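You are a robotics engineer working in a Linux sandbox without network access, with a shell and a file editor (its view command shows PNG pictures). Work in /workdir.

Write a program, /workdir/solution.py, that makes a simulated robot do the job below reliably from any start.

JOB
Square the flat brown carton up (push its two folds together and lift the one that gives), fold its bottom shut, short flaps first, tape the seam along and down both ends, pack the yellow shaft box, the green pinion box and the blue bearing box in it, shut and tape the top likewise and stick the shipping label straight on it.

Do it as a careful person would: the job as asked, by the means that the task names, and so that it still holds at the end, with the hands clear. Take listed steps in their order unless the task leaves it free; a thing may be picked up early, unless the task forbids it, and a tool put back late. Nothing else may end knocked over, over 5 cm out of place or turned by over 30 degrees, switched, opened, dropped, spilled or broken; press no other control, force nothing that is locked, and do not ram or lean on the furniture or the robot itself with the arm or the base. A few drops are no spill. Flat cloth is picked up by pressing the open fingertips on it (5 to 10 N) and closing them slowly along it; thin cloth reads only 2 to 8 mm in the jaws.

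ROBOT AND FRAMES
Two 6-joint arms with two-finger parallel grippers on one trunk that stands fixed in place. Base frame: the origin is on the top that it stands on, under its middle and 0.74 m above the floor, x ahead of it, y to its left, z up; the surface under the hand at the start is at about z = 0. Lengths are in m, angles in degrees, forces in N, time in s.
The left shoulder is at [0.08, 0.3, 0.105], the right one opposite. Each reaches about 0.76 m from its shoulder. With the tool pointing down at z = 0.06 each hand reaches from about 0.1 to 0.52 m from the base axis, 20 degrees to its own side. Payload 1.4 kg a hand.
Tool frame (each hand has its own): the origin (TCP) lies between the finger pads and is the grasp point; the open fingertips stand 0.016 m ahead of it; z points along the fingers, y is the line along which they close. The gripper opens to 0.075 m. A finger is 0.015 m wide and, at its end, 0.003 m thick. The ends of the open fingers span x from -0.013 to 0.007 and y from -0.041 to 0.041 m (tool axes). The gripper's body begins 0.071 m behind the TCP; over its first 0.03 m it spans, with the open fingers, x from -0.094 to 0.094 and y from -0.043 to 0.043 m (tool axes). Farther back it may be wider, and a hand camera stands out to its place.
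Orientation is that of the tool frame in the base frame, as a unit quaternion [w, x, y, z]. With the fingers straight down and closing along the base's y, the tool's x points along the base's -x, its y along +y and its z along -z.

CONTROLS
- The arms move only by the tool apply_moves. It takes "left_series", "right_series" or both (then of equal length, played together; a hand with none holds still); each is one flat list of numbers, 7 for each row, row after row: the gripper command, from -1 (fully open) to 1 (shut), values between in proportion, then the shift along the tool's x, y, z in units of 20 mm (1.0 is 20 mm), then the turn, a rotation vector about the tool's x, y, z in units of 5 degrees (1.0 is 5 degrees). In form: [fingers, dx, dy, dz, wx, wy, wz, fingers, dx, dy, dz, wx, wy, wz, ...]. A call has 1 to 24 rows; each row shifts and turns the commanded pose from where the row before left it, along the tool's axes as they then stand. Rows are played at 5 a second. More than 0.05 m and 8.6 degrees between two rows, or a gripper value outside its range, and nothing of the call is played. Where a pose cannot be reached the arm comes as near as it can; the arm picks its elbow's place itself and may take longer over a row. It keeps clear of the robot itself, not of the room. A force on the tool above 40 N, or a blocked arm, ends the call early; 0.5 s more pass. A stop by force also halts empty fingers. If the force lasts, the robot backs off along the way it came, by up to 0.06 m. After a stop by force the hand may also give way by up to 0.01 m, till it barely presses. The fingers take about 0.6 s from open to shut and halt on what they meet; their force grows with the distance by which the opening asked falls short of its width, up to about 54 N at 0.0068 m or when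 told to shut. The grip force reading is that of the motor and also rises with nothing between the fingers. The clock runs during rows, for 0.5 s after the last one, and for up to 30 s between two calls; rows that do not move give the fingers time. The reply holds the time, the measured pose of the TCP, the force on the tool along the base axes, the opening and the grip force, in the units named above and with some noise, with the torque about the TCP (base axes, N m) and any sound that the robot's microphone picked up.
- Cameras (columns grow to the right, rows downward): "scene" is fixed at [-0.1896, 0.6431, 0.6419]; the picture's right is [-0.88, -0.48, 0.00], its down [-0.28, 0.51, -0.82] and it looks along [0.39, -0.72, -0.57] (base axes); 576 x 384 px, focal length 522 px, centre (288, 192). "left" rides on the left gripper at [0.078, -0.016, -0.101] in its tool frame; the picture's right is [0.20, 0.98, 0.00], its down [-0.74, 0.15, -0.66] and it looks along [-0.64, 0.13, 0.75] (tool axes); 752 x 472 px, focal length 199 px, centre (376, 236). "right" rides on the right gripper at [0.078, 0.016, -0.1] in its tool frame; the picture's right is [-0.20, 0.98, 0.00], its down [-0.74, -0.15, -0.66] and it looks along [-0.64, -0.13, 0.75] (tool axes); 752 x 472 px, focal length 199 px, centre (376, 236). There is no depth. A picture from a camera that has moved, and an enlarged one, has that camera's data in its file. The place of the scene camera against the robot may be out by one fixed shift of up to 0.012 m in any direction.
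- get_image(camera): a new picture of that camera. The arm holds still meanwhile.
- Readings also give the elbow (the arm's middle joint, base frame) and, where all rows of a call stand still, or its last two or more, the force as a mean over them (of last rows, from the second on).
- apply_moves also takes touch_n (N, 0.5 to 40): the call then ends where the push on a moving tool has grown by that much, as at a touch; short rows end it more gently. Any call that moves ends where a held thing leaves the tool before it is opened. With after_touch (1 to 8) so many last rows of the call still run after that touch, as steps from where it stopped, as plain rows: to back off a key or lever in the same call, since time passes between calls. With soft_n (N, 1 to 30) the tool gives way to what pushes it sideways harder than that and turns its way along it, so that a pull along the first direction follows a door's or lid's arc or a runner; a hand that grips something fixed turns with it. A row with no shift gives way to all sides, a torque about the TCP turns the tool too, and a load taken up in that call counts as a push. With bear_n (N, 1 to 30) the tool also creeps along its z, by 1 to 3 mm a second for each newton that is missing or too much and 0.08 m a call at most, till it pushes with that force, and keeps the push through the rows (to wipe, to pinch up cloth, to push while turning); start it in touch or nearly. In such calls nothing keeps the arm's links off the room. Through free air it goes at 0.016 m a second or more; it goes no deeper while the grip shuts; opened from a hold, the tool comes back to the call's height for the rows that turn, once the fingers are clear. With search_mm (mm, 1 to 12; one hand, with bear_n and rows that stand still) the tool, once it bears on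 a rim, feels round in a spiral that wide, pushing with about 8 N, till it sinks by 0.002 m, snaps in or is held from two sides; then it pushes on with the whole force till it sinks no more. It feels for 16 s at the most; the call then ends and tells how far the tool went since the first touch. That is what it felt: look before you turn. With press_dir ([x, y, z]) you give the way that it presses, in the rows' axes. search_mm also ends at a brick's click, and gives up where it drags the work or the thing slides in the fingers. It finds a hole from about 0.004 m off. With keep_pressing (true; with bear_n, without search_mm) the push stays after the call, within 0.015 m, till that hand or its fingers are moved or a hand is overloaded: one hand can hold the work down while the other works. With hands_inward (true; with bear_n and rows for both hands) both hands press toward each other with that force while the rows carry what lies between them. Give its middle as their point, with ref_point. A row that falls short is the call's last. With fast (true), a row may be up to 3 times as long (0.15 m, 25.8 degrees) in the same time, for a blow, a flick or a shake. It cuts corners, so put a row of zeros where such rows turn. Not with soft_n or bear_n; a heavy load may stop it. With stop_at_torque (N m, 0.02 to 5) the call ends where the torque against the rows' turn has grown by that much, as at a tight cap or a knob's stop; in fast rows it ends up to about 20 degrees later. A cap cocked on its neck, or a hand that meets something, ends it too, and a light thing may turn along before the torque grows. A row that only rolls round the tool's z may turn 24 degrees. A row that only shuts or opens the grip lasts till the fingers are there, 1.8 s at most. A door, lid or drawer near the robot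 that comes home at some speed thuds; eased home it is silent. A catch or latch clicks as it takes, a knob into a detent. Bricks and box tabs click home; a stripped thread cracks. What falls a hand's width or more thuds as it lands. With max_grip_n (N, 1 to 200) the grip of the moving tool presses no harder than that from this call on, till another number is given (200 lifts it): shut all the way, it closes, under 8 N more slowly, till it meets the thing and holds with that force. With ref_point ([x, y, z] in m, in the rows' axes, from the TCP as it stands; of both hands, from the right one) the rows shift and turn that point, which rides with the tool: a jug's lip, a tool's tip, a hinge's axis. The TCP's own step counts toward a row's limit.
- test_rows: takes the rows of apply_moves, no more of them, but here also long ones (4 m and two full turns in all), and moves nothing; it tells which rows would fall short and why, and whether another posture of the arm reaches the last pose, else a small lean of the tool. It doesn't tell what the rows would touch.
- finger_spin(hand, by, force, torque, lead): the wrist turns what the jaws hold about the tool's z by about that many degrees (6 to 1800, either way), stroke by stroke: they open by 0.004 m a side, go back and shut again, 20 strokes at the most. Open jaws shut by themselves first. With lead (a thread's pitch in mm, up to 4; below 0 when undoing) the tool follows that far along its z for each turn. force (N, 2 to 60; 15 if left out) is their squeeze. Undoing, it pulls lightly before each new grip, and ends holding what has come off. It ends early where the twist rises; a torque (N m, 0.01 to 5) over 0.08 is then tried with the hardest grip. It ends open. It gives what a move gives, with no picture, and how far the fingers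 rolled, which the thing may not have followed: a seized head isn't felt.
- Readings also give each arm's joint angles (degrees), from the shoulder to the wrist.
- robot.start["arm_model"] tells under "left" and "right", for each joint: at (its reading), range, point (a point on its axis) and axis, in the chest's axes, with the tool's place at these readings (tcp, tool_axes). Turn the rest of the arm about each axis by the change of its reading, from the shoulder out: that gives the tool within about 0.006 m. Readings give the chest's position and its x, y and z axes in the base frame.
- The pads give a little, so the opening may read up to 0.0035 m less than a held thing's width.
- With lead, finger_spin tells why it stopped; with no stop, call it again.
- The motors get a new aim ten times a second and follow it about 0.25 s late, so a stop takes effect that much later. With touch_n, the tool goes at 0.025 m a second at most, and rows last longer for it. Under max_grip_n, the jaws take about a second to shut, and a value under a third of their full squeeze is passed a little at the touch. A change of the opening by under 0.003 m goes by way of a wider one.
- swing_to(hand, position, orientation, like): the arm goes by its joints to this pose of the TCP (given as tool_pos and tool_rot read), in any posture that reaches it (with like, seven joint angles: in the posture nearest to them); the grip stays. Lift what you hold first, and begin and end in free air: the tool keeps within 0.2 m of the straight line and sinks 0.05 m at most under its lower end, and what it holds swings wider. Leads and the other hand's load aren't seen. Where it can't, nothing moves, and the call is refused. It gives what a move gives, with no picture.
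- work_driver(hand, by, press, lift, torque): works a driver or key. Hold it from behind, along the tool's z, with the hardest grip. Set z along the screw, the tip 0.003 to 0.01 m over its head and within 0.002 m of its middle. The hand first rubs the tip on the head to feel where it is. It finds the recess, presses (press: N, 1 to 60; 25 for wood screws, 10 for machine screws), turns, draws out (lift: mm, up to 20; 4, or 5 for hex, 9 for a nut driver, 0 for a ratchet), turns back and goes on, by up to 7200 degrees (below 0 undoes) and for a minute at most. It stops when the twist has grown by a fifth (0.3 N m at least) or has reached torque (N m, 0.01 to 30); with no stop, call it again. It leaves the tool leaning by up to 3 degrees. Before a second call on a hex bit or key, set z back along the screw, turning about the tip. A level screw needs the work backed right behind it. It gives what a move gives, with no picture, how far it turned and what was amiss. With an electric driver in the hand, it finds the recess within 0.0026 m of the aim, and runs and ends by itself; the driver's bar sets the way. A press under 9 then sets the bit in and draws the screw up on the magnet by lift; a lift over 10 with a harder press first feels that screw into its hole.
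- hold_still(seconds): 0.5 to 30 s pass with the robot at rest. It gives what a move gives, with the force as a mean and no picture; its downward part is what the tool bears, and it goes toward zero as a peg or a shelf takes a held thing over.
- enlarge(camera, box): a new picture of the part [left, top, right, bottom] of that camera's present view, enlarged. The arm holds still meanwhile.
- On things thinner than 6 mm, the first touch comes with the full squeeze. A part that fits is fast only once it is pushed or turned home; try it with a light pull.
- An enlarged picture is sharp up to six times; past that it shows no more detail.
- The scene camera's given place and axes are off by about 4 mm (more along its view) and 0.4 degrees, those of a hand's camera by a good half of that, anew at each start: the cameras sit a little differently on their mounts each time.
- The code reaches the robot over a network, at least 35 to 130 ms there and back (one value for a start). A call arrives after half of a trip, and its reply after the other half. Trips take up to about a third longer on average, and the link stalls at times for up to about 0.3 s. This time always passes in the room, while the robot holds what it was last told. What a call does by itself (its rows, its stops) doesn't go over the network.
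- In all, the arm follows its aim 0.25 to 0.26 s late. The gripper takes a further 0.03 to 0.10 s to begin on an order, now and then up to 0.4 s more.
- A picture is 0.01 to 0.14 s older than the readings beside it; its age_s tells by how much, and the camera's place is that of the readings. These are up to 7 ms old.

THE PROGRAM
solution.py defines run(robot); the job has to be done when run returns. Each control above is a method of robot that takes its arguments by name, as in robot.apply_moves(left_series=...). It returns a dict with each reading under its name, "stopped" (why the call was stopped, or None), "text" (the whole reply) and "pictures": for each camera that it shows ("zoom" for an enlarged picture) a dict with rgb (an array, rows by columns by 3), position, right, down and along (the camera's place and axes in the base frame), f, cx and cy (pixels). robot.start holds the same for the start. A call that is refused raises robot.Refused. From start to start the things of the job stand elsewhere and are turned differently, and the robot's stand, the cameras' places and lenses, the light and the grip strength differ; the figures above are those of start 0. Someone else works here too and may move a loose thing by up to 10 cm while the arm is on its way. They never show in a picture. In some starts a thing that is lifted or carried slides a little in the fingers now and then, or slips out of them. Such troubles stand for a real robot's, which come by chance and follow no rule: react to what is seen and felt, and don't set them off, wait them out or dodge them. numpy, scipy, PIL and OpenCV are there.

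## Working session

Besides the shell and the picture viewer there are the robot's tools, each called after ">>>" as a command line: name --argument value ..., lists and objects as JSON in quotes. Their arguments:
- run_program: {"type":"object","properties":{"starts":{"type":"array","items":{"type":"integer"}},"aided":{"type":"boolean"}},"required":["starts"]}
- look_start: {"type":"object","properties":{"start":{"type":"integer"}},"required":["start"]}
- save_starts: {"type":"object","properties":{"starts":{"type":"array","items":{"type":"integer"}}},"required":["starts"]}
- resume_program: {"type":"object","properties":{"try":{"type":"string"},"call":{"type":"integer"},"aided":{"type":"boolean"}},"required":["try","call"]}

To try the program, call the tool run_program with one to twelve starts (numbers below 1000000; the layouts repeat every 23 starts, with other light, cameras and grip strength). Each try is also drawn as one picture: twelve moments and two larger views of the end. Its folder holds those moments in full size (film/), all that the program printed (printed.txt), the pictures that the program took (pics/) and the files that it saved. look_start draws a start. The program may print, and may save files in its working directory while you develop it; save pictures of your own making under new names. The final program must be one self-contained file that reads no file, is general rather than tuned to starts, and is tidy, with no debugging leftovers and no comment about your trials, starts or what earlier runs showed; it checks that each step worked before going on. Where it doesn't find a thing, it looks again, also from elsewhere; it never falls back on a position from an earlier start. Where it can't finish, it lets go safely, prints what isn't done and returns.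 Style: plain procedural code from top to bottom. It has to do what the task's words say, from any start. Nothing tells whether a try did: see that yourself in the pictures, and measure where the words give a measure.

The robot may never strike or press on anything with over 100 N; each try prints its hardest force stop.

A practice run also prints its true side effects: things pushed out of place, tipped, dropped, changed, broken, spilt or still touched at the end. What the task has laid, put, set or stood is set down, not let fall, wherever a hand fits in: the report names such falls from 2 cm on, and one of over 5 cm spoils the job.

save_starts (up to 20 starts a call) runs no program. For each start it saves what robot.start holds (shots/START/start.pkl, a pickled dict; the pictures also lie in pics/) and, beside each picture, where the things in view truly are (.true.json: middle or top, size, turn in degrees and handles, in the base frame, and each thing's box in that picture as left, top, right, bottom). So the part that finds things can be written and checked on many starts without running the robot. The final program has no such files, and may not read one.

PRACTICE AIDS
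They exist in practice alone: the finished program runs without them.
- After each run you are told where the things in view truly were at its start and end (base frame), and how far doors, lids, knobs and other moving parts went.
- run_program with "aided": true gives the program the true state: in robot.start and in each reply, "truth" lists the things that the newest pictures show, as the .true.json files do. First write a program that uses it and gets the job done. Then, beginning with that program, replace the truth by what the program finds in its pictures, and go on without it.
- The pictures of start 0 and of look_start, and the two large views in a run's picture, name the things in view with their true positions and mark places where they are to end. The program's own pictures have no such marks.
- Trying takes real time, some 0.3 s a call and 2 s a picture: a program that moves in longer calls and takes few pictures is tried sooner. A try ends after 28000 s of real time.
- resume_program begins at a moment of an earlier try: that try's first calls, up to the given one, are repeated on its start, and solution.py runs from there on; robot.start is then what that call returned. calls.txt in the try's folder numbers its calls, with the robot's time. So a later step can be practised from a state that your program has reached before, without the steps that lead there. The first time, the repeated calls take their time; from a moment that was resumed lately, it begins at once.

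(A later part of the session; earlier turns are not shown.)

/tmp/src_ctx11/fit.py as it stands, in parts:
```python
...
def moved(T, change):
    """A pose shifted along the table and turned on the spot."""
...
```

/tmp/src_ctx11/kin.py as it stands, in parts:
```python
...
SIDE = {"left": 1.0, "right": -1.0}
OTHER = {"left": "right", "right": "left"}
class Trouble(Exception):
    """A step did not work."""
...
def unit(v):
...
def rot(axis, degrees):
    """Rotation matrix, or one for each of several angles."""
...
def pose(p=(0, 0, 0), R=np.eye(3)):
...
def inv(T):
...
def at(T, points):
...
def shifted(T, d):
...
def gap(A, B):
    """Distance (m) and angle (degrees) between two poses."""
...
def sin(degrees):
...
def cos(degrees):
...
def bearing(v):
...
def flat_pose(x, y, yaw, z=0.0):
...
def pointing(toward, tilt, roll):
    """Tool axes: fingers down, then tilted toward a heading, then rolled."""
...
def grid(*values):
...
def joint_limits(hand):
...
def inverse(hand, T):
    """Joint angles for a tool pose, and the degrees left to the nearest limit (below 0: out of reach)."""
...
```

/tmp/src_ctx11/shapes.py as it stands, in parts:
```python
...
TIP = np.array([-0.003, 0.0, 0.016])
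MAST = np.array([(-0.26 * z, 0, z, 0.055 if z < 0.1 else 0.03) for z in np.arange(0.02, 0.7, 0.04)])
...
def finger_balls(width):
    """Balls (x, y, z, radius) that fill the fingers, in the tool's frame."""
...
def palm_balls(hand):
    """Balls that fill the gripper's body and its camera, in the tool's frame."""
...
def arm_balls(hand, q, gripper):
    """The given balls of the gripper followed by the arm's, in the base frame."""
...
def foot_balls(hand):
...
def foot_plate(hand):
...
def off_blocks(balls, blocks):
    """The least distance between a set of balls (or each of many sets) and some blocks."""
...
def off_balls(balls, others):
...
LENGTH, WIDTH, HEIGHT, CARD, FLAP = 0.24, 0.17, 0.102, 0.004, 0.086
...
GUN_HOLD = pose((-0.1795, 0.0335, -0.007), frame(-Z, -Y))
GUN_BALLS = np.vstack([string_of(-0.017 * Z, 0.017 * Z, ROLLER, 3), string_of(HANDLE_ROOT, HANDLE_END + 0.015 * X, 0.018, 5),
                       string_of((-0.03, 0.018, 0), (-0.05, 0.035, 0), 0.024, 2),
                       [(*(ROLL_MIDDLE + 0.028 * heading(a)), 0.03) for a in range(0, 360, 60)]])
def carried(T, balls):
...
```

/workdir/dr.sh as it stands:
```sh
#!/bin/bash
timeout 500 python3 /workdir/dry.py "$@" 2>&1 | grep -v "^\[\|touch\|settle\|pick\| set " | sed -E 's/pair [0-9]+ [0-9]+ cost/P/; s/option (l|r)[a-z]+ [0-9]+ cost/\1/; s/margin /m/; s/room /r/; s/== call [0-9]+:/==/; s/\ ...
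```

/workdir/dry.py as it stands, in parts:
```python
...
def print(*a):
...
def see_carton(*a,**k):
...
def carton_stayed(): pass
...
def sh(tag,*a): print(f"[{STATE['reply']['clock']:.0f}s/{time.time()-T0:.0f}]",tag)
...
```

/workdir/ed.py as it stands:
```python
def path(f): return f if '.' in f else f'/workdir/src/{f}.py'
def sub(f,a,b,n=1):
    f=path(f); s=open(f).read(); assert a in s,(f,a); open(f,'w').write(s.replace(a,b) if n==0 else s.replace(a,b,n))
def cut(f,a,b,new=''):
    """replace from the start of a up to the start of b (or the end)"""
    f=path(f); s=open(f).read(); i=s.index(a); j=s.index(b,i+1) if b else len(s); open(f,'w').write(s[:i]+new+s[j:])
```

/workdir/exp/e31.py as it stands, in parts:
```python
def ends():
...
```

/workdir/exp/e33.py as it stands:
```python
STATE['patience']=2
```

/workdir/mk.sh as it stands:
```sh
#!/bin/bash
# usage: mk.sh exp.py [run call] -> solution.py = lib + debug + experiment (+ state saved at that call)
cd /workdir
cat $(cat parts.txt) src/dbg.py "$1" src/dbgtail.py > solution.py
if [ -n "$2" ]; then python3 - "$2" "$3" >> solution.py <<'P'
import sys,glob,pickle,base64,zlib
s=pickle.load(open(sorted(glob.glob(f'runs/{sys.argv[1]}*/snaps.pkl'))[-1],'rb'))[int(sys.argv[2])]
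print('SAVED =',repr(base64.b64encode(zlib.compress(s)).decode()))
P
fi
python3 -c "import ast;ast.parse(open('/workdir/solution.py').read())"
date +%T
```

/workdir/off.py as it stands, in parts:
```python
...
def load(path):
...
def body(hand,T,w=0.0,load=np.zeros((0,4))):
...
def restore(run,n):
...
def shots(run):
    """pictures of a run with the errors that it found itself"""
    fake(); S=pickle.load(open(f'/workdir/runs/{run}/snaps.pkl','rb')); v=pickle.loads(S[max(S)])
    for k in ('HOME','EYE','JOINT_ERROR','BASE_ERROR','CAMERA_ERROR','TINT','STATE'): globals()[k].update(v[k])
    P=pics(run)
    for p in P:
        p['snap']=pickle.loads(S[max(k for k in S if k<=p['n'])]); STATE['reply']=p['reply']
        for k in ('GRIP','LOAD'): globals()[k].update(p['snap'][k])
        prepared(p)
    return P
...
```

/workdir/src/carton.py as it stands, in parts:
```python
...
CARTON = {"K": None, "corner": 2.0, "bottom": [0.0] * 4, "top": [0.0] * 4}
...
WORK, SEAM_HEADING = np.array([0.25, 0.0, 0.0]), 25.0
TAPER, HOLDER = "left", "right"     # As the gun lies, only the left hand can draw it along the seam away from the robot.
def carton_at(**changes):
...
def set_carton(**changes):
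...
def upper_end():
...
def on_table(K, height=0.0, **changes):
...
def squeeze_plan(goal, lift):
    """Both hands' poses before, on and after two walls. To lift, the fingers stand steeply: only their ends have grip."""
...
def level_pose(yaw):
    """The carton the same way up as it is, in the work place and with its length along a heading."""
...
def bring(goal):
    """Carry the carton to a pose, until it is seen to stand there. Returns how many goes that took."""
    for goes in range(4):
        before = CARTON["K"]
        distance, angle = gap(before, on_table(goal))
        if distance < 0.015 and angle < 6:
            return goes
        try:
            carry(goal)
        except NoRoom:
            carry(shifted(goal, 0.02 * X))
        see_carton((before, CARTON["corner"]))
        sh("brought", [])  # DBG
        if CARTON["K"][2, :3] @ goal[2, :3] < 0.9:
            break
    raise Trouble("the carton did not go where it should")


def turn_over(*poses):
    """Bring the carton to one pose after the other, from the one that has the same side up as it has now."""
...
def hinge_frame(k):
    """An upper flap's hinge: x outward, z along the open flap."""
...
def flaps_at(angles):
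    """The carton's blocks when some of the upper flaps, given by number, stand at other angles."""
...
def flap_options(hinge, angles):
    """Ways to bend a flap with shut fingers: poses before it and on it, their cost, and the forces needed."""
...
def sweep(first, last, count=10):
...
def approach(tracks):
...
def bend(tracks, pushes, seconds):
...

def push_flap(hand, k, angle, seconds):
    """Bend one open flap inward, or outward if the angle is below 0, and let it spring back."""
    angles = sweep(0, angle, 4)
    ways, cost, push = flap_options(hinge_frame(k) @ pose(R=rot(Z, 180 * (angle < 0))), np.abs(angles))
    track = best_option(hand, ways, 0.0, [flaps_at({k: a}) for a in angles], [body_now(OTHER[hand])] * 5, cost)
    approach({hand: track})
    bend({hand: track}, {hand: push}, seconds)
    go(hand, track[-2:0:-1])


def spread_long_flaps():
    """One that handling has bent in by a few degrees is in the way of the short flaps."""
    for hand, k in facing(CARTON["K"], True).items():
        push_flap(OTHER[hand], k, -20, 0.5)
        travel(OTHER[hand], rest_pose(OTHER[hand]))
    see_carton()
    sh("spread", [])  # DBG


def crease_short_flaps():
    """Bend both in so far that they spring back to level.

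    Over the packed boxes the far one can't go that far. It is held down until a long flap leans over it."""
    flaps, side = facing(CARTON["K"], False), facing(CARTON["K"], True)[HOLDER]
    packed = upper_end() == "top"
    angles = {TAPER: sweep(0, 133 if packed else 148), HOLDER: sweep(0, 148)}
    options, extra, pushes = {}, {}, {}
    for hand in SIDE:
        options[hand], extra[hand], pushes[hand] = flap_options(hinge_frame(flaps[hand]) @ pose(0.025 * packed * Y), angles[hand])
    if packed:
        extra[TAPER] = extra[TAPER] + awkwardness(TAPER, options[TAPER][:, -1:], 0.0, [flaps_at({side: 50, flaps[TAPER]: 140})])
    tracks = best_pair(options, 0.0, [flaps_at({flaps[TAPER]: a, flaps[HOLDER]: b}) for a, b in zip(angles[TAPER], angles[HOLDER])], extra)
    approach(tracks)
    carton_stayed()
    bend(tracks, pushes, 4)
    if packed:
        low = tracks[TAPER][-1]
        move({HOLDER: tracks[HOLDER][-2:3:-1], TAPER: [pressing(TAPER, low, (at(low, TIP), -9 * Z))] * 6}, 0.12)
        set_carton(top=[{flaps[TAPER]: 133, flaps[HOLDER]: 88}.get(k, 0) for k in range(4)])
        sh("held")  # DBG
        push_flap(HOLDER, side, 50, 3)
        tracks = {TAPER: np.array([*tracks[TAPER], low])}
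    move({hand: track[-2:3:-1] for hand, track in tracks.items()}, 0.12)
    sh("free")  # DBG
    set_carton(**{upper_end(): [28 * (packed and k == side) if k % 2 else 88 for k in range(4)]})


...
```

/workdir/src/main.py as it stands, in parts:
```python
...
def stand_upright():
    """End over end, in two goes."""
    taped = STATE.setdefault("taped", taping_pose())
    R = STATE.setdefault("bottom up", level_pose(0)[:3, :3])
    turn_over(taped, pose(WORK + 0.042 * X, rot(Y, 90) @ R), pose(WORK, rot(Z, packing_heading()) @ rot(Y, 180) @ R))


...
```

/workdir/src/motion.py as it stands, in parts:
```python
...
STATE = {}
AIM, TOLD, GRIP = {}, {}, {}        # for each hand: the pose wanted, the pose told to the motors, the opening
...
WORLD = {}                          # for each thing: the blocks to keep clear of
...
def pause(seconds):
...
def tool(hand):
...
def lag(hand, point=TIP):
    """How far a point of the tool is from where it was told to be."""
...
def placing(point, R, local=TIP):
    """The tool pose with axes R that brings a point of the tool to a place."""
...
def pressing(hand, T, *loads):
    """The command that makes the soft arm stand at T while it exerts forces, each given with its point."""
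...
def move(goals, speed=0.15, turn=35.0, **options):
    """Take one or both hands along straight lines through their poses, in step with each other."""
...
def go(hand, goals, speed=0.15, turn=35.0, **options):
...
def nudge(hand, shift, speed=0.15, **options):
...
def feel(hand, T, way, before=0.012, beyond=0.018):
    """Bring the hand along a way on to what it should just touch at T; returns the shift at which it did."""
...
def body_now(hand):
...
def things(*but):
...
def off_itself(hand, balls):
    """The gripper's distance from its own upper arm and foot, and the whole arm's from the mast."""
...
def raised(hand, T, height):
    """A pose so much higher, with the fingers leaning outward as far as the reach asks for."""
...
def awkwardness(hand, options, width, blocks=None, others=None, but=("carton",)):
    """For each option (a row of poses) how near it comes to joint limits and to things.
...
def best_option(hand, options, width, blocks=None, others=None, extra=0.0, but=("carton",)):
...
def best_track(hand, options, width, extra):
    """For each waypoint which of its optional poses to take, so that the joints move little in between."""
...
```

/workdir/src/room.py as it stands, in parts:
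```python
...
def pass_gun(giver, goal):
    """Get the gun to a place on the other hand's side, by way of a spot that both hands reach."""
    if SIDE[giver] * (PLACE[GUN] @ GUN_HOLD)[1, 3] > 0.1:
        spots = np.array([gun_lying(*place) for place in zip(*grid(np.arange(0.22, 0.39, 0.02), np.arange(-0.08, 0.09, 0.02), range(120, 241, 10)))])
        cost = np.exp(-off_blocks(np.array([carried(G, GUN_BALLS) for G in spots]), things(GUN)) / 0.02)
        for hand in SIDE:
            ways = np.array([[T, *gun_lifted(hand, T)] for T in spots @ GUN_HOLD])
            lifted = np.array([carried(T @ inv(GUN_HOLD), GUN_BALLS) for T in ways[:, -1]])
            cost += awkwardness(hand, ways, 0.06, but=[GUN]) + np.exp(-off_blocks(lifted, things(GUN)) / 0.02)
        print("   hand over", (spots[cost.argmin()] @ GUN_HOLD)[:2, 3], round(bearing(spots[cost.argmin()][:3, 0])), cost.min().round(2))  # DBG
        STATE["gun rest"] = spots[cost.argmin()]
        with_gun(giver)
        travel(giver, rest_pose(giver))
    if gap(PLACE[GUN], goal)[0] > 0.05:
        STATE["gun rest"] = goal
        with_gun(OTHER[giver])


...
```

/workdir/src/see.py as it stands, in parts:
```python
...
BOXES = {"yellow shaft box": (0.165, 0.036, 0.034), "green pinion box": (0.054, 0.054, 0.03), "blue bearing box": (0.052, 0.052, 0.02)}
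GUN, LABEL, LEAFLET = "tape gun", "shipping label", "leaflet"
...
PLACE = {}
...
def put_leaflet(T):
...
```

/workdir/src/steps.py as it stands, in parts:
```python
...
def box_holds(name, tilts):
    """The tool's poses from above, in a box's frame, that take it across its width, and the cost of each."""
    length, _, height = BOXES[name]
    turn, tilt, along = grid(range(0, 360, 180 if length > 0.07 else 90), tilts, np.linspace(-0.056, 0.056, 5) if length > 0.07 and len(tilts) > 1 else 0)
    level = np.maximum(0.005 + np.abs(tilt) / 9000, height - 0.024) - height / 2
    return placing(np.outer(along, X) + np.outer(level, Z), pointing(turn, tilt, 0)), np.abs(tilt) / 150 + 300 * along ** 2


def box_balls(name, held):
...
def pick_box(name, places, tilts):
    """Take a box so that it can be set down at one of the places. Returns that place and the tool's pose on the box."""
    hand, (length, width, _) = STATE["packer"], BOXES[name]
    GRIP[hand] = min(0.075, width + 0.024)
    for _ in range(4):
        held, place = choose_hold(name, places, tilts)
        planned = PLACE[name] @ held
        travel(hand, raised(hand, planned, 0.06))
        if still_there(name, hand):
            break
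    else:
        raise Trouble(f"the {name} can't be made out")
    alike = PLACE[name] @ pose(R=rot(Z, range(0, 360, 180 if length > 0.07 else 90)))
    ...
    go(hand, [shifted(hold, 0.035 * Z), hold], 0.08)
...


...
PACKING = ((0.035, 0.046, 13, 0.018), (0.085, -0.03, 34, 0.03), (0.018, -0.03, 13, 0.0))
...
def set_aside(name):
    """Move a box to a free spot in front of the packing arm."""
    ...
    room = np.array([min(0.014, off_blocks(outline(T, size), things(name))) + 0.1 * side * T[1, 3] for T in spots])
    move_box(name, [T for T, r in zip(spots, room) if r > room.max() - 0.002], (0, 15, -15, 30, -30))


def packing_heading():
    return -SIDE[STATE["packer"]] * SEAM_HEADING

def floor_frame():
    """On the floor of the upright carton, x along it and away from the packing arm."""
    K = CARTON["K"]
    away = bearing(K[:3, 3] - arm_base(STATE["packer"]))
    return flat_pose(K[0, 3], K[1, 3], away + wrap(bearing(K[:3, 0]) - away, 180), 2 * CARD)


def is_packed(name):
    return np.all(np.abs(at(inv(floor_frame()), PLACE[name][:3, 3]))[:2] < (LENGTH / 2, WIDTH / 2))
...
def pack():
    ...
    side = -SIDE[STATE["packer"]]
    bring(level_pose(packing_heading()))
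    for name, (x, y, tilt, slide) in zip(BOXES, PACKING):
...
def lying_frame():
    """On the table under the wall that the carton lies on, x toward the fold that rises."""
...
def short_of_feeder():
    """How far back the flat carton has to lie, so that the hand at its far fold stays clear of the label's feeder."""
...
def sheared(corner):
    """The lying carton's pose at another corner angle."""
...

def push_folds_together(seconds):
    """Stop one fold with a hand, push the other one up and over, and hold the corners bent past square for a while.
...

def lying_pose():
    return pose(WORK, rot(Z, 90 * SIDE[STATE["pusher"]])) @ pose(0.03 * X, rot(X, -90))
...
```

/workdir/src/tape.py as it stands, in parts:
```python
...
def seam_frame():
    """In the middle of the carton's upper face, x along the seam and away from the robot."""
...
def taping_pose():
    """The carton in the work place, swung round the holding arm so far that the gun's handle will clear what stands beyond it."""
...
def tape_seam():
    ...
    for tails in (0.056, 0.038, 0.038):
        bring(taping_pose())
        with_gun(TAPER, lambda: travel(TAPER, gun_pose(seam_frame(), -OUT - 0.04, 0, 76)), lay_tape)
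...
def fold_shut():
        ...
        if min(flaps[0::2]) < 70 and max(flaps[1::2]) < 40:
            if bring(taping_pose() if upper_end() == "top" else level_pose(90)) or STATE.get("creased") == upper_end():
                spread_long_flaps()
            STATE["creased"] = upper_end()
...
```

```bash
cd /workdir; grep -B2 "stop:" runs/069_start9/log.txt | cut -c1-100; grep -h "calibration" runs/070*/log.txt; grep -h "saw.* 22 " runs/070_start25/log.txt;  grep -h "pick blue" runs/069_start2/log.txt; grep -B3 -A4 "TEXT 134" runs/069_start2/log.txt | cut -c1-200; cat > t.py <<'E'
exec(open('off.py').read())
restore('070_start25',94); name='blue bearing box'; hand='left'
print(PLACE[name][:3,3],bearing(PLACE[name][:3,0]),joint_limits(hand))
for P in (PLACE[name], flat_pose(0.04,0.132,-79,0.01)):
    holds,cost=box_holds(name,(0,15,-15,30,-30)); starts=P@holds
    g=np.vstack([finger_balls(0.075),palm_balls(hand)])
    for k,T in enumerate(starts):
        q,m=inverse(hand,T); b=arm_balls(hand,q,g)
        if m>0: print(k,q.round(),round(m),*[round(1000*v) for v in (off_balls(b[:-18],b[-7:]),off_balls(b[:-14],foot_balls(hand)),off_blocks(b[:-14],[foot_plate(hand)])+0.008,off_balls(b,MAST),off_blocks(b[:-3],things('carton',name)))])
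    print()
E
python3 t.py
```

```text
[211s/276] up: l[0.27 0.276 0.158] e[19 76 7] 21d F[1 20 8] | K[0.256 0.089 0.083] yaw88 up-y~22 c2 
[213s/278] up: l[0.265 0.262 0.183] e[14 101 16] 26d F[0 22 8] | K[0.252 0.082 0.094] yaw89 up-y~25 
   stop: stopped in row 4 (right hand): the force on the tool passed its limit at 40 N (the readings
   calibration 3300 0.74 [ 0.1  0.3  0.1 -4.2  0.1  3.6] [ 0.1  0.  -0.1 -1.1 -1.6  2.4]
   calibration 6796 0.74 [-0.2  0.2  0.1 -2.7  2.4 -2.8] [ 0.2  0.2  0.1 -2.9 -0.6 -2.2]
   calibration 4357 0.78 [ 0.2 -0.3 -0.  -0.9 -1.1 -0.2] [ 0.1  0.3  0.1 -3.6 -0.9  0.2]
   calibration 5906 0.79 [ 0.2  0.1  0.1  0.5 -0.9  1.1] [-0.2  0.1  0.1 -2.   1.4  1.1]
   calibration 5836 0.83 [-0.1  0.2  0.1  1.9 -1.  -2. ] [ 0.1  0.2  0.1 -2.1 -1.7 -0.4]
   calibration 5361 0.78 [ 0.3  0.4  0.2  1.4 -1.   1.2] [ 0.2  0.  -0.2 -2.8 -1.6  1.7]
   saw leaflet 22 [ 0.421 -0.1  ] 0.00 err [2 3] 0.3
   saw tape gun 22 [ 0.224 -0.414] 0.74 err [0 0] 0.8
   saw shipping label 22 [ 0.322 -0.42 ] 0.53 err [-1  2] -171.0
   saw shipping label 22 [ 0.325 -0.418] 0.84 err [2 4] 0.1
   saw yellow shaft box 22 [0.252 0.252] 0.85 err [-1  4] -3.0
   saw green pinion box 22 [0.157 0.148] 0.89 err [-1  6] 0.7
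   saw blue bearing box 22 [0.033 0.141] 0.79 err [-7  9] 0.6
   pick blue bearing box 5 0.9
   pick blue bearing box 18 1.18
   pick blue bearing box 6 1.98
   pick blue bearing box 18 1.18
   pick blue bearing box 6 1.98
   saw blue bearing box left [0.038 0.135] 0.64 err [-2  3] -0.9
   TEXT 134 left hand out of reach, approached as far as the arm can: row 5 (row 5: the arm would meet the robot's body; short by 0.006 m and 0.0 degrees)
   stop: out of reach, approached as far as the arm can: row 5 (row 5: the arm would meet the robot's body; short by 0.006 m and 0.0 degrees)
[141s/203] low: l[0.358 0.309 0.019] e[-2 1 1] 0d F[2 0 0] w0.0517 | K[0.125 -0.144 0.007] yaw-111 up-y~0 c2 b[-0?,0,0,0?] t[-0,0,0,0]
   set blue bearing box [0.36  0.308 0.01 ] {'centre': [0.36, 0.309, 0.01], 'yaw': -89.0, 'tilt': 0}
   pair 679 776 cost 0.14 0.94 room 0.370
[0.0333 0.141  0.01  ] -78.38137178656565 (array([-172.7834,  -88.    ,    2.    ,  -87.    ,  -87.    , -118.    ]), array([148.    , 117.6977, 174.9641,  86.1095,  85.8569, 117.7788]))
0 [-95. -11. 139.  52.   0.  16.] 34 33 41 51 -10 63
1 [-100.  -28.  149.   45.    5.   21.] 26 16 22 36 9 59
2 [-92.   5. 128.  61.  -3.  13.] 25 50 73 54 -26 67
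3 [-109.  -46.  158.   42.   15.   27.] 17 16 22 19 32 56
4 [-90.  21. 117.  71.  -6.  10.] 15 60 104 55 -36 70
5 [-84. -23. 147.  56.   0.  96.] 22 38 49 5 45 26
6 [-101.  -18.  143.   62.   14.  113.] 4 35 46 11 32 -3
7 [-67. -20. 149.  54. -15.  78.] 26 42 50 1 52 60
9 [-54.  -8. 148.  54. -27.  62.] 27 45 48 -4 53 99
14 [-144.  -59.  168.   57.   27. -118.] 0 -18 -10 -34 73 12
15 [-111.  -16.  142.   53.   -0.  -57.] 33 53 65 14 9 22
16 [-96. -23. 146.  53. -14. -72.] 29 45 57 11 14 43
17 [-122.   -4.  137.   57.   11.  -46.] 29 64 74 21 11 -30
18 [-79. -23. 147.  56. -30. -90.] 28 42 53 8 26 67
19 [-129.   10.  131.   63.   19.  -36.] 23 66 78 25 12 -72

0 [-93.  -8. 137.  52.   0.  14.] 34 35 44 61 -16 70
1 [-97. -26. 148.  44.   5.  17.] 27 14 21 44 3 66
2 [-90.   7. 126.  62.  -3.  11.] 24 53 78 63 -30 73
3 [-104.  -44.  158.   39.   12.   22.] 17 15 19 22 25 63
4 [-89.  22. 115.  72.  -5.   8.] 14 63 114 65 -41 76
5 [-82. -20. 145.  55.   0.  93.] 25 48 60 14 36 32
6 [-98. -17. 142.  60.  14. 110.] 8 45 57 19 29 3
7 [-66. -16. 147.  53. -15.  77.] 28 51 61 7 47 67
9 [-54.  -5. 146.  53. -27.  61.] 29 54 59 6 48 105
15 [-108.  -14.  141.   53.   -0.  -61.] 33 59 72 23 3 29
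16 [-94. -21. 144.  53. -15. -75.] 31 53 65 20 6 50
17 [-119.   -3.  136.   57.   11.  -49.] 30 69 81 26 2 -21
18 [-77. -20. 145.  56. -30. -92.] 26 50 62 15 21 75
19 [-126.   10.  130.   62.   20.  -39.] 24 74 84 31 3 -64
```

```bash
cd /workdir; grep -h "calibration" runs/069_start2/log.txt; cat > t.py <<'E'
exec(open('off.py').read())
restore('070_start25',94); name='blue bearing box'; hand='left'; GRIP[hand]=0.075
def move_box(name,places,tilts):
    print([(T[:2,3].round(3),round(bearing(T[:3,0]))) for T in places])
    holds,cost=box_holds(name,tilts); starts, ends = PLACE[name] @ holds, np.array(places)[:, None] @ holds
    print(awkwardness(hand, np.stack([starts, shifted(starts, 0.04 * Z)], 1), GRIP[hand], [carton_at()] * 2, but=("carton", name)).round(1))
    print(awkwardness(hand, starts[:,None], GRIP[hand], [carton_at()] * 2, but=("carton", name)).round(1))
    print(awkwardness(hand, ends.reshape(-1, 1, 4, 4), BOXES[name][1], [carton_at()], but=("carton", name)).reshape(len(places), -1).min(0).round(1))
set_aside(name)
E
python3 t.py; for s in $(seq 0 22); do python3 - $s <<'E'
import json,sys,math
s=sys.argv[1]; d={}
for c in ('scene','left','right'):
    for t in json.load(open(f'/workdir/shots/{s}/pics/000_{c}.true.json'))['things']: d[t['name']]=t
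print(s,*[f"{n[0]}({t['centre'][0]:.2f},{t['centre'][1]:.2f})" for n,t in d.items() if n.endswith('box') and t['centre'][0]<0.16],end='; ')
E
done
```

```text
   calibration 4700 0.72 [-0.  -0.1  0.1 -1.  -1.1 -0.2] [-0.2 -0.  -0.1 -3.2 -1.   0.3]
[(array([0.215, 0.308]), 0), (array([0.215, 0.308]), 90), (array([0.215, 0.308]), 180), (array([0.215, 0.308]), -90), (array([0.36 , 0.308]), 0), (array([0.36 , 0.308]), 90), (array([0.36 , 0.308]), 180), (array([0.36 , 0.308]), -90)]
[ 28.1  28.1  28.2  28.3  28.6  28.1  28.7  28.1 112.5  28.1 135.2 143.2 122.4 148.8  29.   28.1  28.1  28.2  28.1  28.3]
[ 28.1  28.1  28.1   0.8  28.2  28.1  28.7  28.1 112.5  28.1 135.2 143.2 122.4 148.8  29.   28.1  28.1  28.1  28.1  28.1]
[0.1 0.2 0.3 0.3 0.6 0.1 0.2 0.3 0.3 0.6 0.1 0.2 0.3 0.3 0.6 0.1 0.2 0.3 0.3 0.6]
0 g(0.12,0.12) b(0.03,0.13); 1; 2 g(0.16,0.14) b(0.04,0.13); 3 g(0.09,-0.13); 4 y(0.10,-0.10); 5; 6 y(0.15,-0.09); 7; 8 y(0.08,-0.15); 9; 10 y(0.13,-0.13); 11; 12 g(0.12,0.11); 13 b(0.14,-0.19); 14 y(0.16,-0.06) g(0.16,-0.23); 15; 16; 17 y(0.15,-0.21) b(0.15,-0.05); 18 y(0.12,-0.11); 19; 20 g(0.15,-0.04); 21 y(0.14,-0.09); 22; 
```

```bash
cd /workdir
cat > t.py <<'E'
from ed import *
cut('carton','def spread_long_flaps():','def crease_short_flaps():','')
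cut('carton','def push_flap(','def crease_short_flaps():','''def push_flap(hand, k, angles):
    """Bend one flap and let it spring back."""
    ways, cost, push = flap_options(hinge_frame(k), angles)
    track = best_option(hand, ways, 0.0, [flaps_at({k: a}) for a in angles], [body_now(OTHER[hand])] * len(angles), cost)
    approach({hand: track})
    bend({hand: track}, {hand: push}, 3)
    go(hand, track[-2:0:-1])


''')
sub('carton','push_flap(HOLDER, side, 50, 3)','push_flap(HOLDER, side, sweep(0, 50, 4))')
sub('carton',''' Returns how many goes that took."""
    for goes in range(4):''','''"""
    for _ in range(4):''')
sub('carton','return goes','return')
cut('tape','            if bring(taping_pose() if','            crease_short_flaps()','''            bring(taping_pose() if upper_end() == "top" else level_pose(90))
''')
cut('steps','def packing_heading():','def is_packed','''def floor_frame():
    return seam_frame() @ pose((CARD - HEIGHT) * Z)


''')
sub('steps','bring(level_pose(packing_heading()))','bring(taping_pose())')
sub('main','pose(WORK, rot(Z, packing_heading()) @ rot(Y, 180) @ R)','taped @ pose(R=rot(Y, 180))')
cut('steps','    turn, tilt, along = grid(','    level = ','''    reach = (length - 0.053) / 2 if length > 0.07 else 0.014
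    turn, tilt, along = grid(range(0, 360, 180 if length > 0.07 else 90), tilts, np.linspace(-reach, reach, 5) if len(tilts) > 1 else 0)
''')
sub('steps','300 * along ** 2','8 * (along / length) ** 2')
sub('steps','(0, 15, -15, 30, -30)','np.linspace(-30, 30, 9)')
cut('steps','def push_folds_together','def lying_pose','''def set_on_fold(hand, T, along):
    """The flat carton only gives when the fingers' edge pushes on its upper layer. Returns the shift of T that gets it there."""
    down = feel(hand, shifted(T, 0.012 * along), -Z, 0.006, 0.024) + 0.006 * Z
    wanted = at(tool(hand), TIP)[2] + 0.0076
    for _ in range(4):
        shift = down + feel(hand, shifted(T, down), -along, 0.012, 0.04)
        go(hand, pressing(hand, shifted(T, shift), (at(T, TIP) + shift, -5 * along)), 0.06)
        miss = wanted - at(tool(hand), TIP)[2]
        print(f"   edge {10.1 - 1000 * miss:.1f}")  # DBG
        if abs(miss) < 0.0012:
            break
        down = down + 0.8 * miss * Z
    return shift


def push_folds_together(seconds):
    """Stop one fold with a hand, push the other one up and over, and hold the corners bent past square for a while.

    A carton that lies short of the work place is slid there on the way."""
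    pusher, stopper = STATE["pusher"], OTHER[STATE["pusher"]]
    C, corner = lying_frame(), CARTON["corner"]
    along, flat = C[:3, 0], corner < 15
    angles = np.array([2, 5, 10, 20, 32, 45, 60, 75, 90, 105, 118, 130])
    angles = angles if flat else np.array([corner - 10, corner - 5, *angles[angles > corner]])
    radius = WIDTH + (0.002 if flat else -0.008)
    folds = at(C, np.column_stack([LENGTH / 2 + radius * cos(angles), 0 * angles, CARD + radius * sin(angles)]))
    ways = unit(at(C, (-LENGTH / 2, 0, 0)) - folds)
    pushes = np.interp(angles, *(((2, 5, 10, 60, 90, 135), (5, 7, 10, 10, 7, 5)) if flat else ((corner, 135), (0, 5))))[:, None] * ways
    slide = flat * short_of_feeder() * along
    folds[-4:] += slide
    askew, tilt, lean, roll = grid((-10, 0, 10), np.arange(-10, 31, 5), np.arange(-30, 31, 10), (-90, 90))
    axes = rot(along, lean) @ pointing(bearing(-along) + askew, tilt, roll)
    options = placing((folds + 0.003 * along)[:, None], axes, TIP - 0.003 * Z)
    extra = [((tilt - np.interp(a, (10, 75), (25, 0))) / (6 + a / 4)) ** 2 + (lean / (10 + a)) ** 2 + (askew / 30) ** 2 for a in angles]
    track = options[range(len(angles)), best_track(pusher, shifted(options, 0.01 * (Z + along)), 0.0, extra)]
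    stops = placing(at(C, (-0.133, 0, 0.002)), pointing(bearing(along) + np.array([5, 13]) * SIDE[stopper], [22, 46], 90 * SIDE[stopper]))

    approach({stopper: [shifted(stops[0], 0.04 * Z - 0.01 * along)], pusher: [shifted(track[0], 0.012 * along + 0.04 * flat * Z)]})
    carton_stayed()
    stops = shifted(stops, feel(stopper, stops[0], -Z) - 0.004 * Z + np.outer((0, 1), slide))
    go(stopper, stops[0])
    if flat:
        track = shifted(track, set_on_fold(pusher, track[0], along))
    else:
        track[2:] = shifted(track[2:], -0.012 * along)
    pressed = np.array([pressing(pusher, T, (at(T, TIP), push)) for T, push in zip(track, pushes)])
    sh("in")  # DBG
    for k, T in enumerate(pressed[:-4]):
        go(pusher, T, 0.06)
        sh("up", [pusher])  # DBG
        if lag(pusher) @ along > 0.065:
            go(pusher, [*pressed[k::-1], shifted(track[0], 0.012 * along)], 0.06)
            raise Trouble("the flat carton does not give")
    # Fingers that are pushed along the table wedge against it, so they are raised for this.
    clear = [pressing(stopper, T, (at(T, TIP), 4 * flat * along)) for T in shifted(stops, 0.009 * Z)]
    move({pusher: pressed[[-5, -4, -4]], stopper: [*clear, stops[1]]}, 0.07)
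    sh("90")  # DBG
    go(pusher, pressed[-3:], 0.1)
    pause(seconds)
    sh("136")  # DBG
    go(pusher, shifted(tool(pusher), np.outer((0, 0.04, 0.11), along) + np.outer((0, 0.04, 0.08), Z)), 0.06)
    nudge(stopper, 0.05 * Z - 0.04 * along)
    others = [(sheared(angle), angle) for angle in (2, 50)]
    set_carton(K=shifted(sheared(85), slide - 0.01 * along), corner=85)
    see_carton(*others)
    sh("rest", [])  # DBG


''')
sub('room','''            lifted = np.array([carried(T @ inv(GUN_HOLD), GUN_BALLS) for T in ways[:, -1]])
            cost += awkwardness(hand, ways, 0.06, but=[GUN]) + np.exp(-off_blocks(lifted, things(GUN)) / 0.02)''',
'''            lifted = arm_balls(hand, inverse(hand, ways[:, -1])[0], carried(inv(GUN_HOLD), GUN_BALLS))
            room = np.minimum(off_blocks(lifted, things(GUN)), off_itself(hand, lifted))
            cost += awkwardness(hand, ways, 0.06, but=[GUN]) + np.exp(-room / 0.02)''')
E
python3 t.py; ./mk.sh exp/e33.py; (./dr.sh 12 > /tmp/d2 & ./dr.sh 0 > /tmp/d0; wait); cat /tmp/d2; echo; cat /tmp/d0 | cut -c1-200; python3 dry.py 2 | grep "pick\|hand over\|clipp"
```

```text
08:56:28
== calibrated|== find the things| P .14 .30 r0.367| hand over [.3 .04] 130 1.03|== make room| P -.01 -.04 r0.103| track right [230 230 230 216 204 192 178 180 180 180 180 180] [.1 .1 .1 .2 .2 .3 .3 .3 .3 .2 .2 .1]| edge 14.6| edge 11.0| track right [166 166 180 180 180 180] [.3 .3 .2 .2 .1 .1]|== square the carton up| P .68 .73 r0.248|== stand it bottom up| P .44 .57 r0.030|== flaps| P 1.20 .55 r0.169| P .18 .25 r0.034|== flaps|== fold the bottom shut| r 1.03 m40 r0.003| r .41 m31 r0.027|== tape laid| l .49 m24 r0.022| r .29 m13 r0.043| tape ..........................................................................................|== tape the bottom|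 P 1.13 .48 r0.181| P 1.04 9.07 r0.183| P .99 28.93 r0.182|Could not stand it upright: the hands have no room.| at stand_upright:2268 turn_over:1447 bring:1436 carry:1403 squeeze_plan:1396 best_pair:729|== trouble| P 1.04 9.07 r0.183| P .99 28.93 r0.182|Could not stand it upright: the hands have no room.| at stand_upright:2268 turn_over:1447 bring:1436 carry:1403 squeeze_plan:1396 best_pair:729|== trouble| P 1.04 9.07 r0.183| P .99 28.93 r0.182|Could not stand it upright: the hands have no room.| at stand_upright:2268 turn_over:1447 bring:1436 carry:1403 squeeze_plan:1396 best_pair:729|== trouble|Not done: stand it upright, pack the boxes, fold the top shut, tape the top, stick the label on, put things back|== end|12 clock 464 calls 235 cpu 11|

== calibrated|== find the things| P .14 .30 r0.367| hand over [.34 .04] 120 1.82|== make room| P -.02 .03 r0.068| track right [230 230 230 216 204 190 178 180 180 180 180 180] [.1 .1 .1 .2 .2 .2 .3 .3
   pick yellow shaft box 67 0.11
   pick green pinion box 112 0.12
   pick blue bearing box 68 0.73
   hand over [0.34 0.04] 120 1.88
```

```bash
cd /workdir; cat > t.py <<'E'
from ed import *
sub('steps','bring(taping_pose())','bring(level_pose(SEAM_HEADING))')
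sub('main','taped @ pose(R=rot(Y, 180))','pose(WORK, rot(Z, SEAM_HEADING) @ rot(Y, 180) @ R)')
sub('tape','''            bring(taping_pose() if upper_end() == "top" else level_pose(90))''','''            bring(level_pose(SEAM_HEADING if upper_end() == "top" else 90))''')
sub('tape','''            bring(taping_pose())
            crease_long''','''            bring(level_pose(SEAM_HEADING) if upper_end() == "top" else taping_pose())
            crease_long''')
E
python3 t.py; ./mk.sh exp/e33.py; (./dr.sh 12 > /tmp/d2 & python3 dry.py 2 | grep "pick\|hand over\|clipp\|Could\|Done" > /tmp/d0; wait); cat /tmp/d2 | sed 's/.*tape the bottom//'; echo; cat /tmp/d0
```

```text
08:57:02
| P 1.13 .48 r0.181| P 1.02 10.98 r0.182| P .94 28.89 r0.182|Could not stand it upright: the hands have no room.| at stand_upright:2268 turn_over:1447 bring:1436 carry:1403 squeeze_plan:1396 best_pair:729|== trouble| P 1.02 10.98 r0.182| P .94 28.89 r0.182|Could not stand it upright: the hands have no room.| at stand_upright:2268 turn_over:1447 bring:1436 carry:1403 squeeze_plan:1396 best_pair:729|== trouble| P 1.02 10.98 r0.182| P .94 28.89 r0.182|Could not stand it upright: the hands have no room.| at stand_upright:2268 turn_over:1447 bring:1436 carry:1403 squeeze_plan:1396 best_pair:729|== trouble|Not done: stand it upright, pack the boxes, fold the top shut, tape the top, stick the label on, put things back|== end|12 clock 464 calls 235 cpu 11|

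   pick yellow shaft box 67 0.11
   pick green pinion box 112 0.12
   pick blue bearing box 68 0.73
   hand over [0.34 0.04] 120 1.88
Could not stand it upright: the hands have no room.
Could not stand it upright: the hands have no room.
Could not stand it upright: the hands have no room.
```

```bash
cd /workdir; cat > t.py <<'E'
exec(open('off.py').read())
restore('070_start35',419)
for n in BOXES: WORLD.pop(n,None)
print(PLACE[LEAFLET][:3,3])
import builtins
def print(*a): builtins.print(re.sub(r'pair \d+ \d+ cost|room.*','',' '.join(map(str,a))).strip(),end=' | ')
R=rot(X,180)
set_carton(K=on_table(pose(WORK,R)),corner=90,top=[0]*4); taped=on_table(taping_pose())
for sx,syaw in ((0.042,0),(0.03,0),(0.02,0),(0.01,0),(0.03,12),(0.02,12),(0.02,25),(0.0,25),(0.042,-10),(0.03,-10)):
    stand=on_table(pose(WORK+sx*X,rot(Z,syaw)@rot(Y,90)@R)); print(sx,syaw)
    for a,b in [(taped,stand)]+[(stand,on_table(pose(WORK+lx*X,rot(Z,ly)@rot(Y,180)@R))) for lx,ly in ((0,25),(-0.012,25),(0,20),(0,10))]:
        set_carton(K=a)
        try: squeeze_plan(b,0.015)
        except NoRoom: pass
    builtins.print()
E
python3 t.py
```

```text
[ 0.5335 -0.2131  0.    ]
0.042 0 | 1.24 0.62 | 1.10 2.42 | 1.08 1.34 | 1.13 1.02 | 1.23 0.60 | 
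0.03 0 | 1.13 0.59 | 1.22 7.03 | 1.20 2.74 | 1.29 1.52 | 1.25 0.64 | 
0.02 0 | 1.04 0.55 | 1.62 7.03 | 1.53 2.87 | 1.57 1.69 | 1.32 0.76 | 
0.01 0 | 1.18 0.51 | 2.86 100.46 | 2.52 100.46 | 2.76 100.42 | 1.44 0.84 | 
0.03 12 | 2.32 0.84 | 7.12 2.48 | 7.93 1.40 | 4.25 1.08 | 3.46 0.38 | 
0.02 12 | 2.19 0.81 | 7.60 2.53 | 7.14 1.46 | 5.85 1.13 | 2.50 0.38 | 
0.02 25 | 5.09 1.05 | 1.60 101.05 | 1.74 101.05 | 1.04 100.82 | 0.44 0.78 | 
0.0 25 | 6.42 0.98 | 2.67 100.51 | 2.42 100.51 | 1.11 4.88 | 0.48 0.77 | 
0.042 -10 | 1.27 0.72 | 0.52 1.14 | 0.52 1.03 | 0.52 0.98 | 0.51 0.87 | 
0.03 -10 | 1.25 0.72 | 0.56 1.14 | 0.57 1.03 | 0.57 0.98 | 0.56 0.96 | 
```

```bash
cd /workdir; cat > t.py <<'E'
exec(open('off.py').read())
import builtins
def print(*a): builtins.print(re.sub(r'pair \d+ \d+ cost|room.*','',' '.join(map(str,a))).strip(),end=' | ')
R=rot(X,180); rng=np.random.default_rng(0); D=rng.normal(size=(4,3))*(0.007,0.007,3.5)
for run,n in (('070_start35',340),('070_start33',280)):
    WORLD.clear(); PLACE.clear(); S=pickle.load(open(f'runs/{run}/snaps.pkl','rb')); restore(run,min(S,key=lambda k:abs(k-n)))
    if LEAFLET in PLACE: put_leaflet(flat_pose(0.505,-0.15,0))
    set_carton(K=on_table(pose(WORK,R)),corner=90,top=[0]*4,bottom=[90]*4); taped=on_table(taping_pose())
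    for sx,syaw in ((0.042,0),(0.042,-8),(0.042,-14),(0.032,-14),(0.035,-20)):
        stand=on_table(pose(WORK+sx*X,rot(Z,syaw)@rot(Y,90)@R)); print(sx,syaw)
        for a,b in [(moved(taped,d),stand) for d in D[:2]]+[(moved(stand,d),on_table(pose(WORK,rot(Z,25)@rot(Y,180)@R))) for d in D]:
            set_carton(K=a)
            try: squeeze_plan(b,0.015)
            except NoRoom: pass
        builtins.print()
builtins.print(D)
E
python3 t.py; grep -h " edge " runs/070_start{23,25,35}/log.txt runs/069_start{0,2,12}/log.txt
```

```text
0.042 0 | 0.92 0.66 | 0.85 0.67 | 1.23 27.52 | 1.16 27.51 | 0.76 14.47 | 1.23 27.77 | 
0.042 -8 | 1.25 0.77 | 1.18 0.72 | 0.64 8.47 | 0.61 8.45 | 0.51 1.44 | 0.67 1.95 | 
0.042 -14 | 1.30 0.96 | 1.24 0.93 | 0.52 1.47 | 0.46 1.44 | 0.47 1.39 | 0.52 1.50 | 
0.032 -14 | 1.23 0.96 | 1.19 0.93 | 0.52 1.46 | 0.52 1.45 | 0.45 1.43 | 0.52 1.82 | 
0.035 -20 | 1.37 0.96 | 1.35 0.93 | 0.42 1.65 | 0.44 1.63 | 1.32 1.73 | 0.49 1.87 | 
0.042 0 | 0.74 0.56 | 0.72 0.56 | 1.23 0.73 | 1.14 0.80 | 0.76 0.77 | 1.20 0.94 | 
0.042 -8 | 1.05 0.68 | 1.00 0.68 | 0.68 0.96 | 0.63 1.01 | 0.51 0.75 | 0.70 1.78 | 
0.042 -14 | 1.09 0.97 | 1.07 0.95 | 0.51 0.85 | 0.49 0.91 | 0.43 0.77 | 0.51 1.13 | 
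0.032 -14 | 1.07 0.97 | 1.06 0.95 | 0.51 0.98 | 0.51 1.05 | 0.45 0.80 | 0.51 1.26 | 
0.035 -20 | 1.10 0.97 | 1.09 0.95 | 0.39 0.86 | 0.41 0.91 | 1.10 0.82 | 0.45 1.12 | 
[[ 0.0009 -0.0009  2.2415]
 [ 0.0007 -0.0037  1.2656]
 [ 0.0091  0.0066 -2.4631]
 [-0.0089 -0.0044  0.1446]]
   edge 0.646 0 0.021
   edge 0.637 1 0.026
   edge 0.656 4 0.024
   edge 0.642 1 0.024
   edge 0.64 1 0.025
   edge 0.637 1 0.021
```

```bash
cd /workdir; cat > t.py <<'E'
from ed import *
sub('main','''    """End over end, in two goes."""''','''    """End over end, in two goes; askew in between if the hands have to pass the leaflet."""''')
sub('main','''    turn_over(taped, pose(WORK + 0.042 * X, rot(Y, 90) @ R), pose''','''    on_end = pose(WORK + 0.042 * X, rot(Z, -14 * (LEAFLET in PLACE)) @ rot(Y, 90) @ R)
    turn_over(taped, on_end, pose''')
E
python3 t.py; ./mk.sh exp/e33.py; (./dr.sh 12 > /tmp/d2 & python3 dry.py 2 | grep "pick\|hand over\|clipp\|Could\|Done" > /tmp/d0; wait); cat /tmp/d2 | sed 's/.*tape the bottom//'; echo; cat /tmp/d0
```

```text
08:58:26
| P 1.18 .68 r0.185| P .48 1.31 r0.188|== stand it upright| l .57 m19 r0.057|== pack the boxes| P 3.45 .34 r0.024| r .17 m32 r0.027|== flaps| P .19 .15 r0.030|== flaps|== fold the top shut| r 1.02 m52 r0.003| r .33 m28 r0.026|== tape laid| l .30 m18 r0.032| r .12 m21 r0.048| tape ..........................................................................................|== tape the top| P .78 .69 r0.167| r .08 m33 r0.067| r .95 m14 r0.060| pinch -30 33 -1 .74| l .06 m43 r0.027| l .05 m47 r0.027| l .06 m43 r0.027| l .34 m28 r0.061|== stick the label on| P .56 .43 r0.240| hand over [ .28 -.06] -150 1.21| P .14 .30 r0.367|== put things back|Done.|== end|12 clock 852 calls 411 cpu 16|

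   pick yellow shaft box 67 0.11
   pick green pinion box 112 0.12
   pick blue bearing box 68 0.73
   hand over [0.34 0.04] 120 1.88
   pick yellow shaft box 1 2.09
   pick green pinion box 0 4.55
   pick blue bearing box 1 2.85
   hand over [ 0.28 -0.06] -150 1.21
Done.
```

```bash
cd /workdir; cat > t.py <<'E'
exec(open('off.py').read())
run,n='070_start35',340
S=pickle.load(open(f'runs/{run}/snaps.pkl','rb')); restore(run,min(S,key=lambda k:abs(k-n)))
put_leaflet(flat_pose(0.505,-0.15,0))
set_carton(K=pose(WORK,rot(Z,25)),corner=90,top=[0]*4,bottom=[90]*4); set_carton(K=on_table(CARTON['K']))
for hand,side in (('left',-1),('left',1),('right',1)):
  for name,(x,y,tilt,slide) in zip(BOXES,PACKING):
    floor=floor_frame(); place = floor @ pose((x, side * y, BOXES[name][2] / 2 + 0.004), rot(X, 10 * side * np.sign(y)))
    places=place @ pose(R=rot(Z, range(0, 360, 180 if BOXES[name][0] > 0.07 else 90)))
    holds,_=box_holds(name,[tilt]); starts=PLACE[name]@holds
    a=awkwardness(hand, np.stack([starts, shifted(starts, 0.04 * Z)], 1), 0.075, [carton_at()] * 2, but=("carton", name))
    ends=places@holds[0]; b=awkwardness(hand, ends[:,None], BOXES[name][1], [carton_at()], but=("carton", name)); k=b.argmin()
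    way=[raised(hand, shifted(ends[k], -slide*floor[:3,0]), h) for h in np.linspace(0.21, 0.012, 8)]
    print(hand,side,name[:5],a.round(1),b.round(1),round(STATE['why'][0][k]),round(STATE['why'][1][k],3),[round(1000*off_blocks(body(hand,T,BOXES[name][1],box_balls(name,inv(holds[0])))[:-3],carton_at()[:4]+carton_at()[8:])) for T in way],[round(gap(T,ends[k])[1]) for T in way[:4]])
E
python3 t.py
```

```text
left -1 yello [  0.7 140. ] [1.4 2.9] 39 -0.003 [42, 23, 15, 12, 8, 7, 7, 7] [12, 8, 2, 0]
left -1 green [161.2   0.6   0.9   0.5] [  4.4 150.1 104.5   2.7] 49 -0.009 [49, 31, 27, 20, 13, 7, -7, -7] [0, 0, 0, 0]
left -1 blue  [  0.3 159.7   0.3  28.1] [  5.5 153.8   5.2   2.8] 32 -0.009 [48, 33, 30, 29, 26, 17, -5, -5] [20, 16, 10, 4]
left 1 yello [  0.7 140. ] [0.8 2.1] 21 0.003 [43, 25, 11, 3, 0, 4, 7, 6] [30, 24, 20, 14]
left 1 green [161.2   0.6   0.9   0.5] [  1.7 147.  107.7   8.4] 38 -0.005 [50, 29, 22, 17, 14, 14, 14, 1] [8, 4, 0, 0]
left 1 blue  [  0.3 159.7   0.3  28.1] [  0.9 153.    1.9   2.6] 37 0.001 [50, 31, 24, 21, 17, 10, 9, 9] [10, 6, 0, 0]
right 1 yello [279.3 290.1] [  0.3 134.1] 41 0.011 [37, 22, 15, 12, 8, 7, 7, 7] [10, 6, 2, 0]
right 1 green [312.4 356.  208.1 161.5] [  0.5   3.6 142.7 119.6] 58 0.006 [49, 28, 22, 17, 14, 14, 14, 14] [0, 0, 0, 0]
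right 1 blue  [189.9 210.2 221.  201.4] [  0.4   1.8 131.  105.6] 32 0.009 [46, 29, 23, 19, 17, 9, 9, 9] [18, 14, 8, 4]
```

```bash
cd /workdir; cat > t.py <<'E'
exec(open('off.py').read())
run,n='070_start35',340
S=pickle.load(open(f'runs/{run}/snaps.pkl','rb')); restore(run,min(S,key=lambda k:abs(k-n)))
set_carton(K=pose(WORK,rot(Z,25)),corner=90,top=[0]*4,bottom=[90]*4); set_carton(K=on_table(CARTON['K']))
name='green pinion box'; floor=floor_frame()
for x,y,tilt,lean in ((0.085,-0.03,34,10),(0.085,-0.03,30,10),(0.085,-0.03,34,5),(0.085,-0.035,34,8),(0.085,-0.033,32,6),(0.085,-0.03,31,6)):
  for hand in SIDE:
    place = floor @ pose((x, y, BOXES[name][2] / 2 + 0.004), rot(X, -lean)); T=place@box_holds(name,[tilt])[0][0]
    b=body(hand,T,0.064)[:-3]; B=carton_at(); d=np.array([[off_blocks(b[i:i+1],[B[j]]) for j in (0,1,2,3,8,9,10,11)] for i in range(len(b))])
    print(x,y,tilt,lean,hand,[(j,d[:,j].argmin()-len(b),round(1000*d[:,j].min())) for j in range(8) if d[:,j].min()<0.02])
E
python3 t.py | sed 's/np.int64//g'
```

```text
0.085 -0.03 34 10 left [(0, (-39), 6), (3, (-38), 9), (4, (-39), -4), (7, (-14), -5)]
0.085 -0.03 34 10 right [(0, (-39), 6), (3, (-38), 9), (4, (-34), -4), (7, (-37), 11)]
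0.085 -0.03 30 10 left [(0, (-39), 2), (3, (-38), 9), (4, (-34), -11), (7, (-14), -1)]
0.085 -0.03 30 10 right [(0, (-39), 2), (3, (-38), 9), (4, (-34), -11), (7, (-37), 11)]
0.085 -0.03 34 5 left [(0, (-39), 11), (3, (-38), 3), (4, (-39), -4), (7, (-14), -17)]
0.085 -0.03 34 5 right [(0, (-39), 11), (3, (-38), 3), (4, (-39), -4), (7, (-36), 5)]
0.085 -0.035 34 8 left [(0, (-39), 8), (3, (-38), 2), (4, (-34), -4), (7, (-14), -13)]
0.085 -0.035 34 8 right [(0, (-39), 8), (3, (-38), 2), (4, (-34), -4), (7, (-37), 4)]
0.085 -0.033 32 6 left [(0, (-39), 8), (3, (-38), 2), (4, (-34), -8), (7, (-14), -14)]
0.085 -0.033 32 6 right [(0, (-39), 8), (3, (-38), 2), (4, (-39), -8), (7, (-37), 4)]
0.085 -0.03 31 6 left [(0, (-39), 7), (3, (-38), 5), (4, (-34), -10), (7, (-14), -12)]
0.085 -0.03 31 6 right [(0, (-39), 7), (3, (-38), 5), (4, (-39), -10), (7, (-37), 6)]
```

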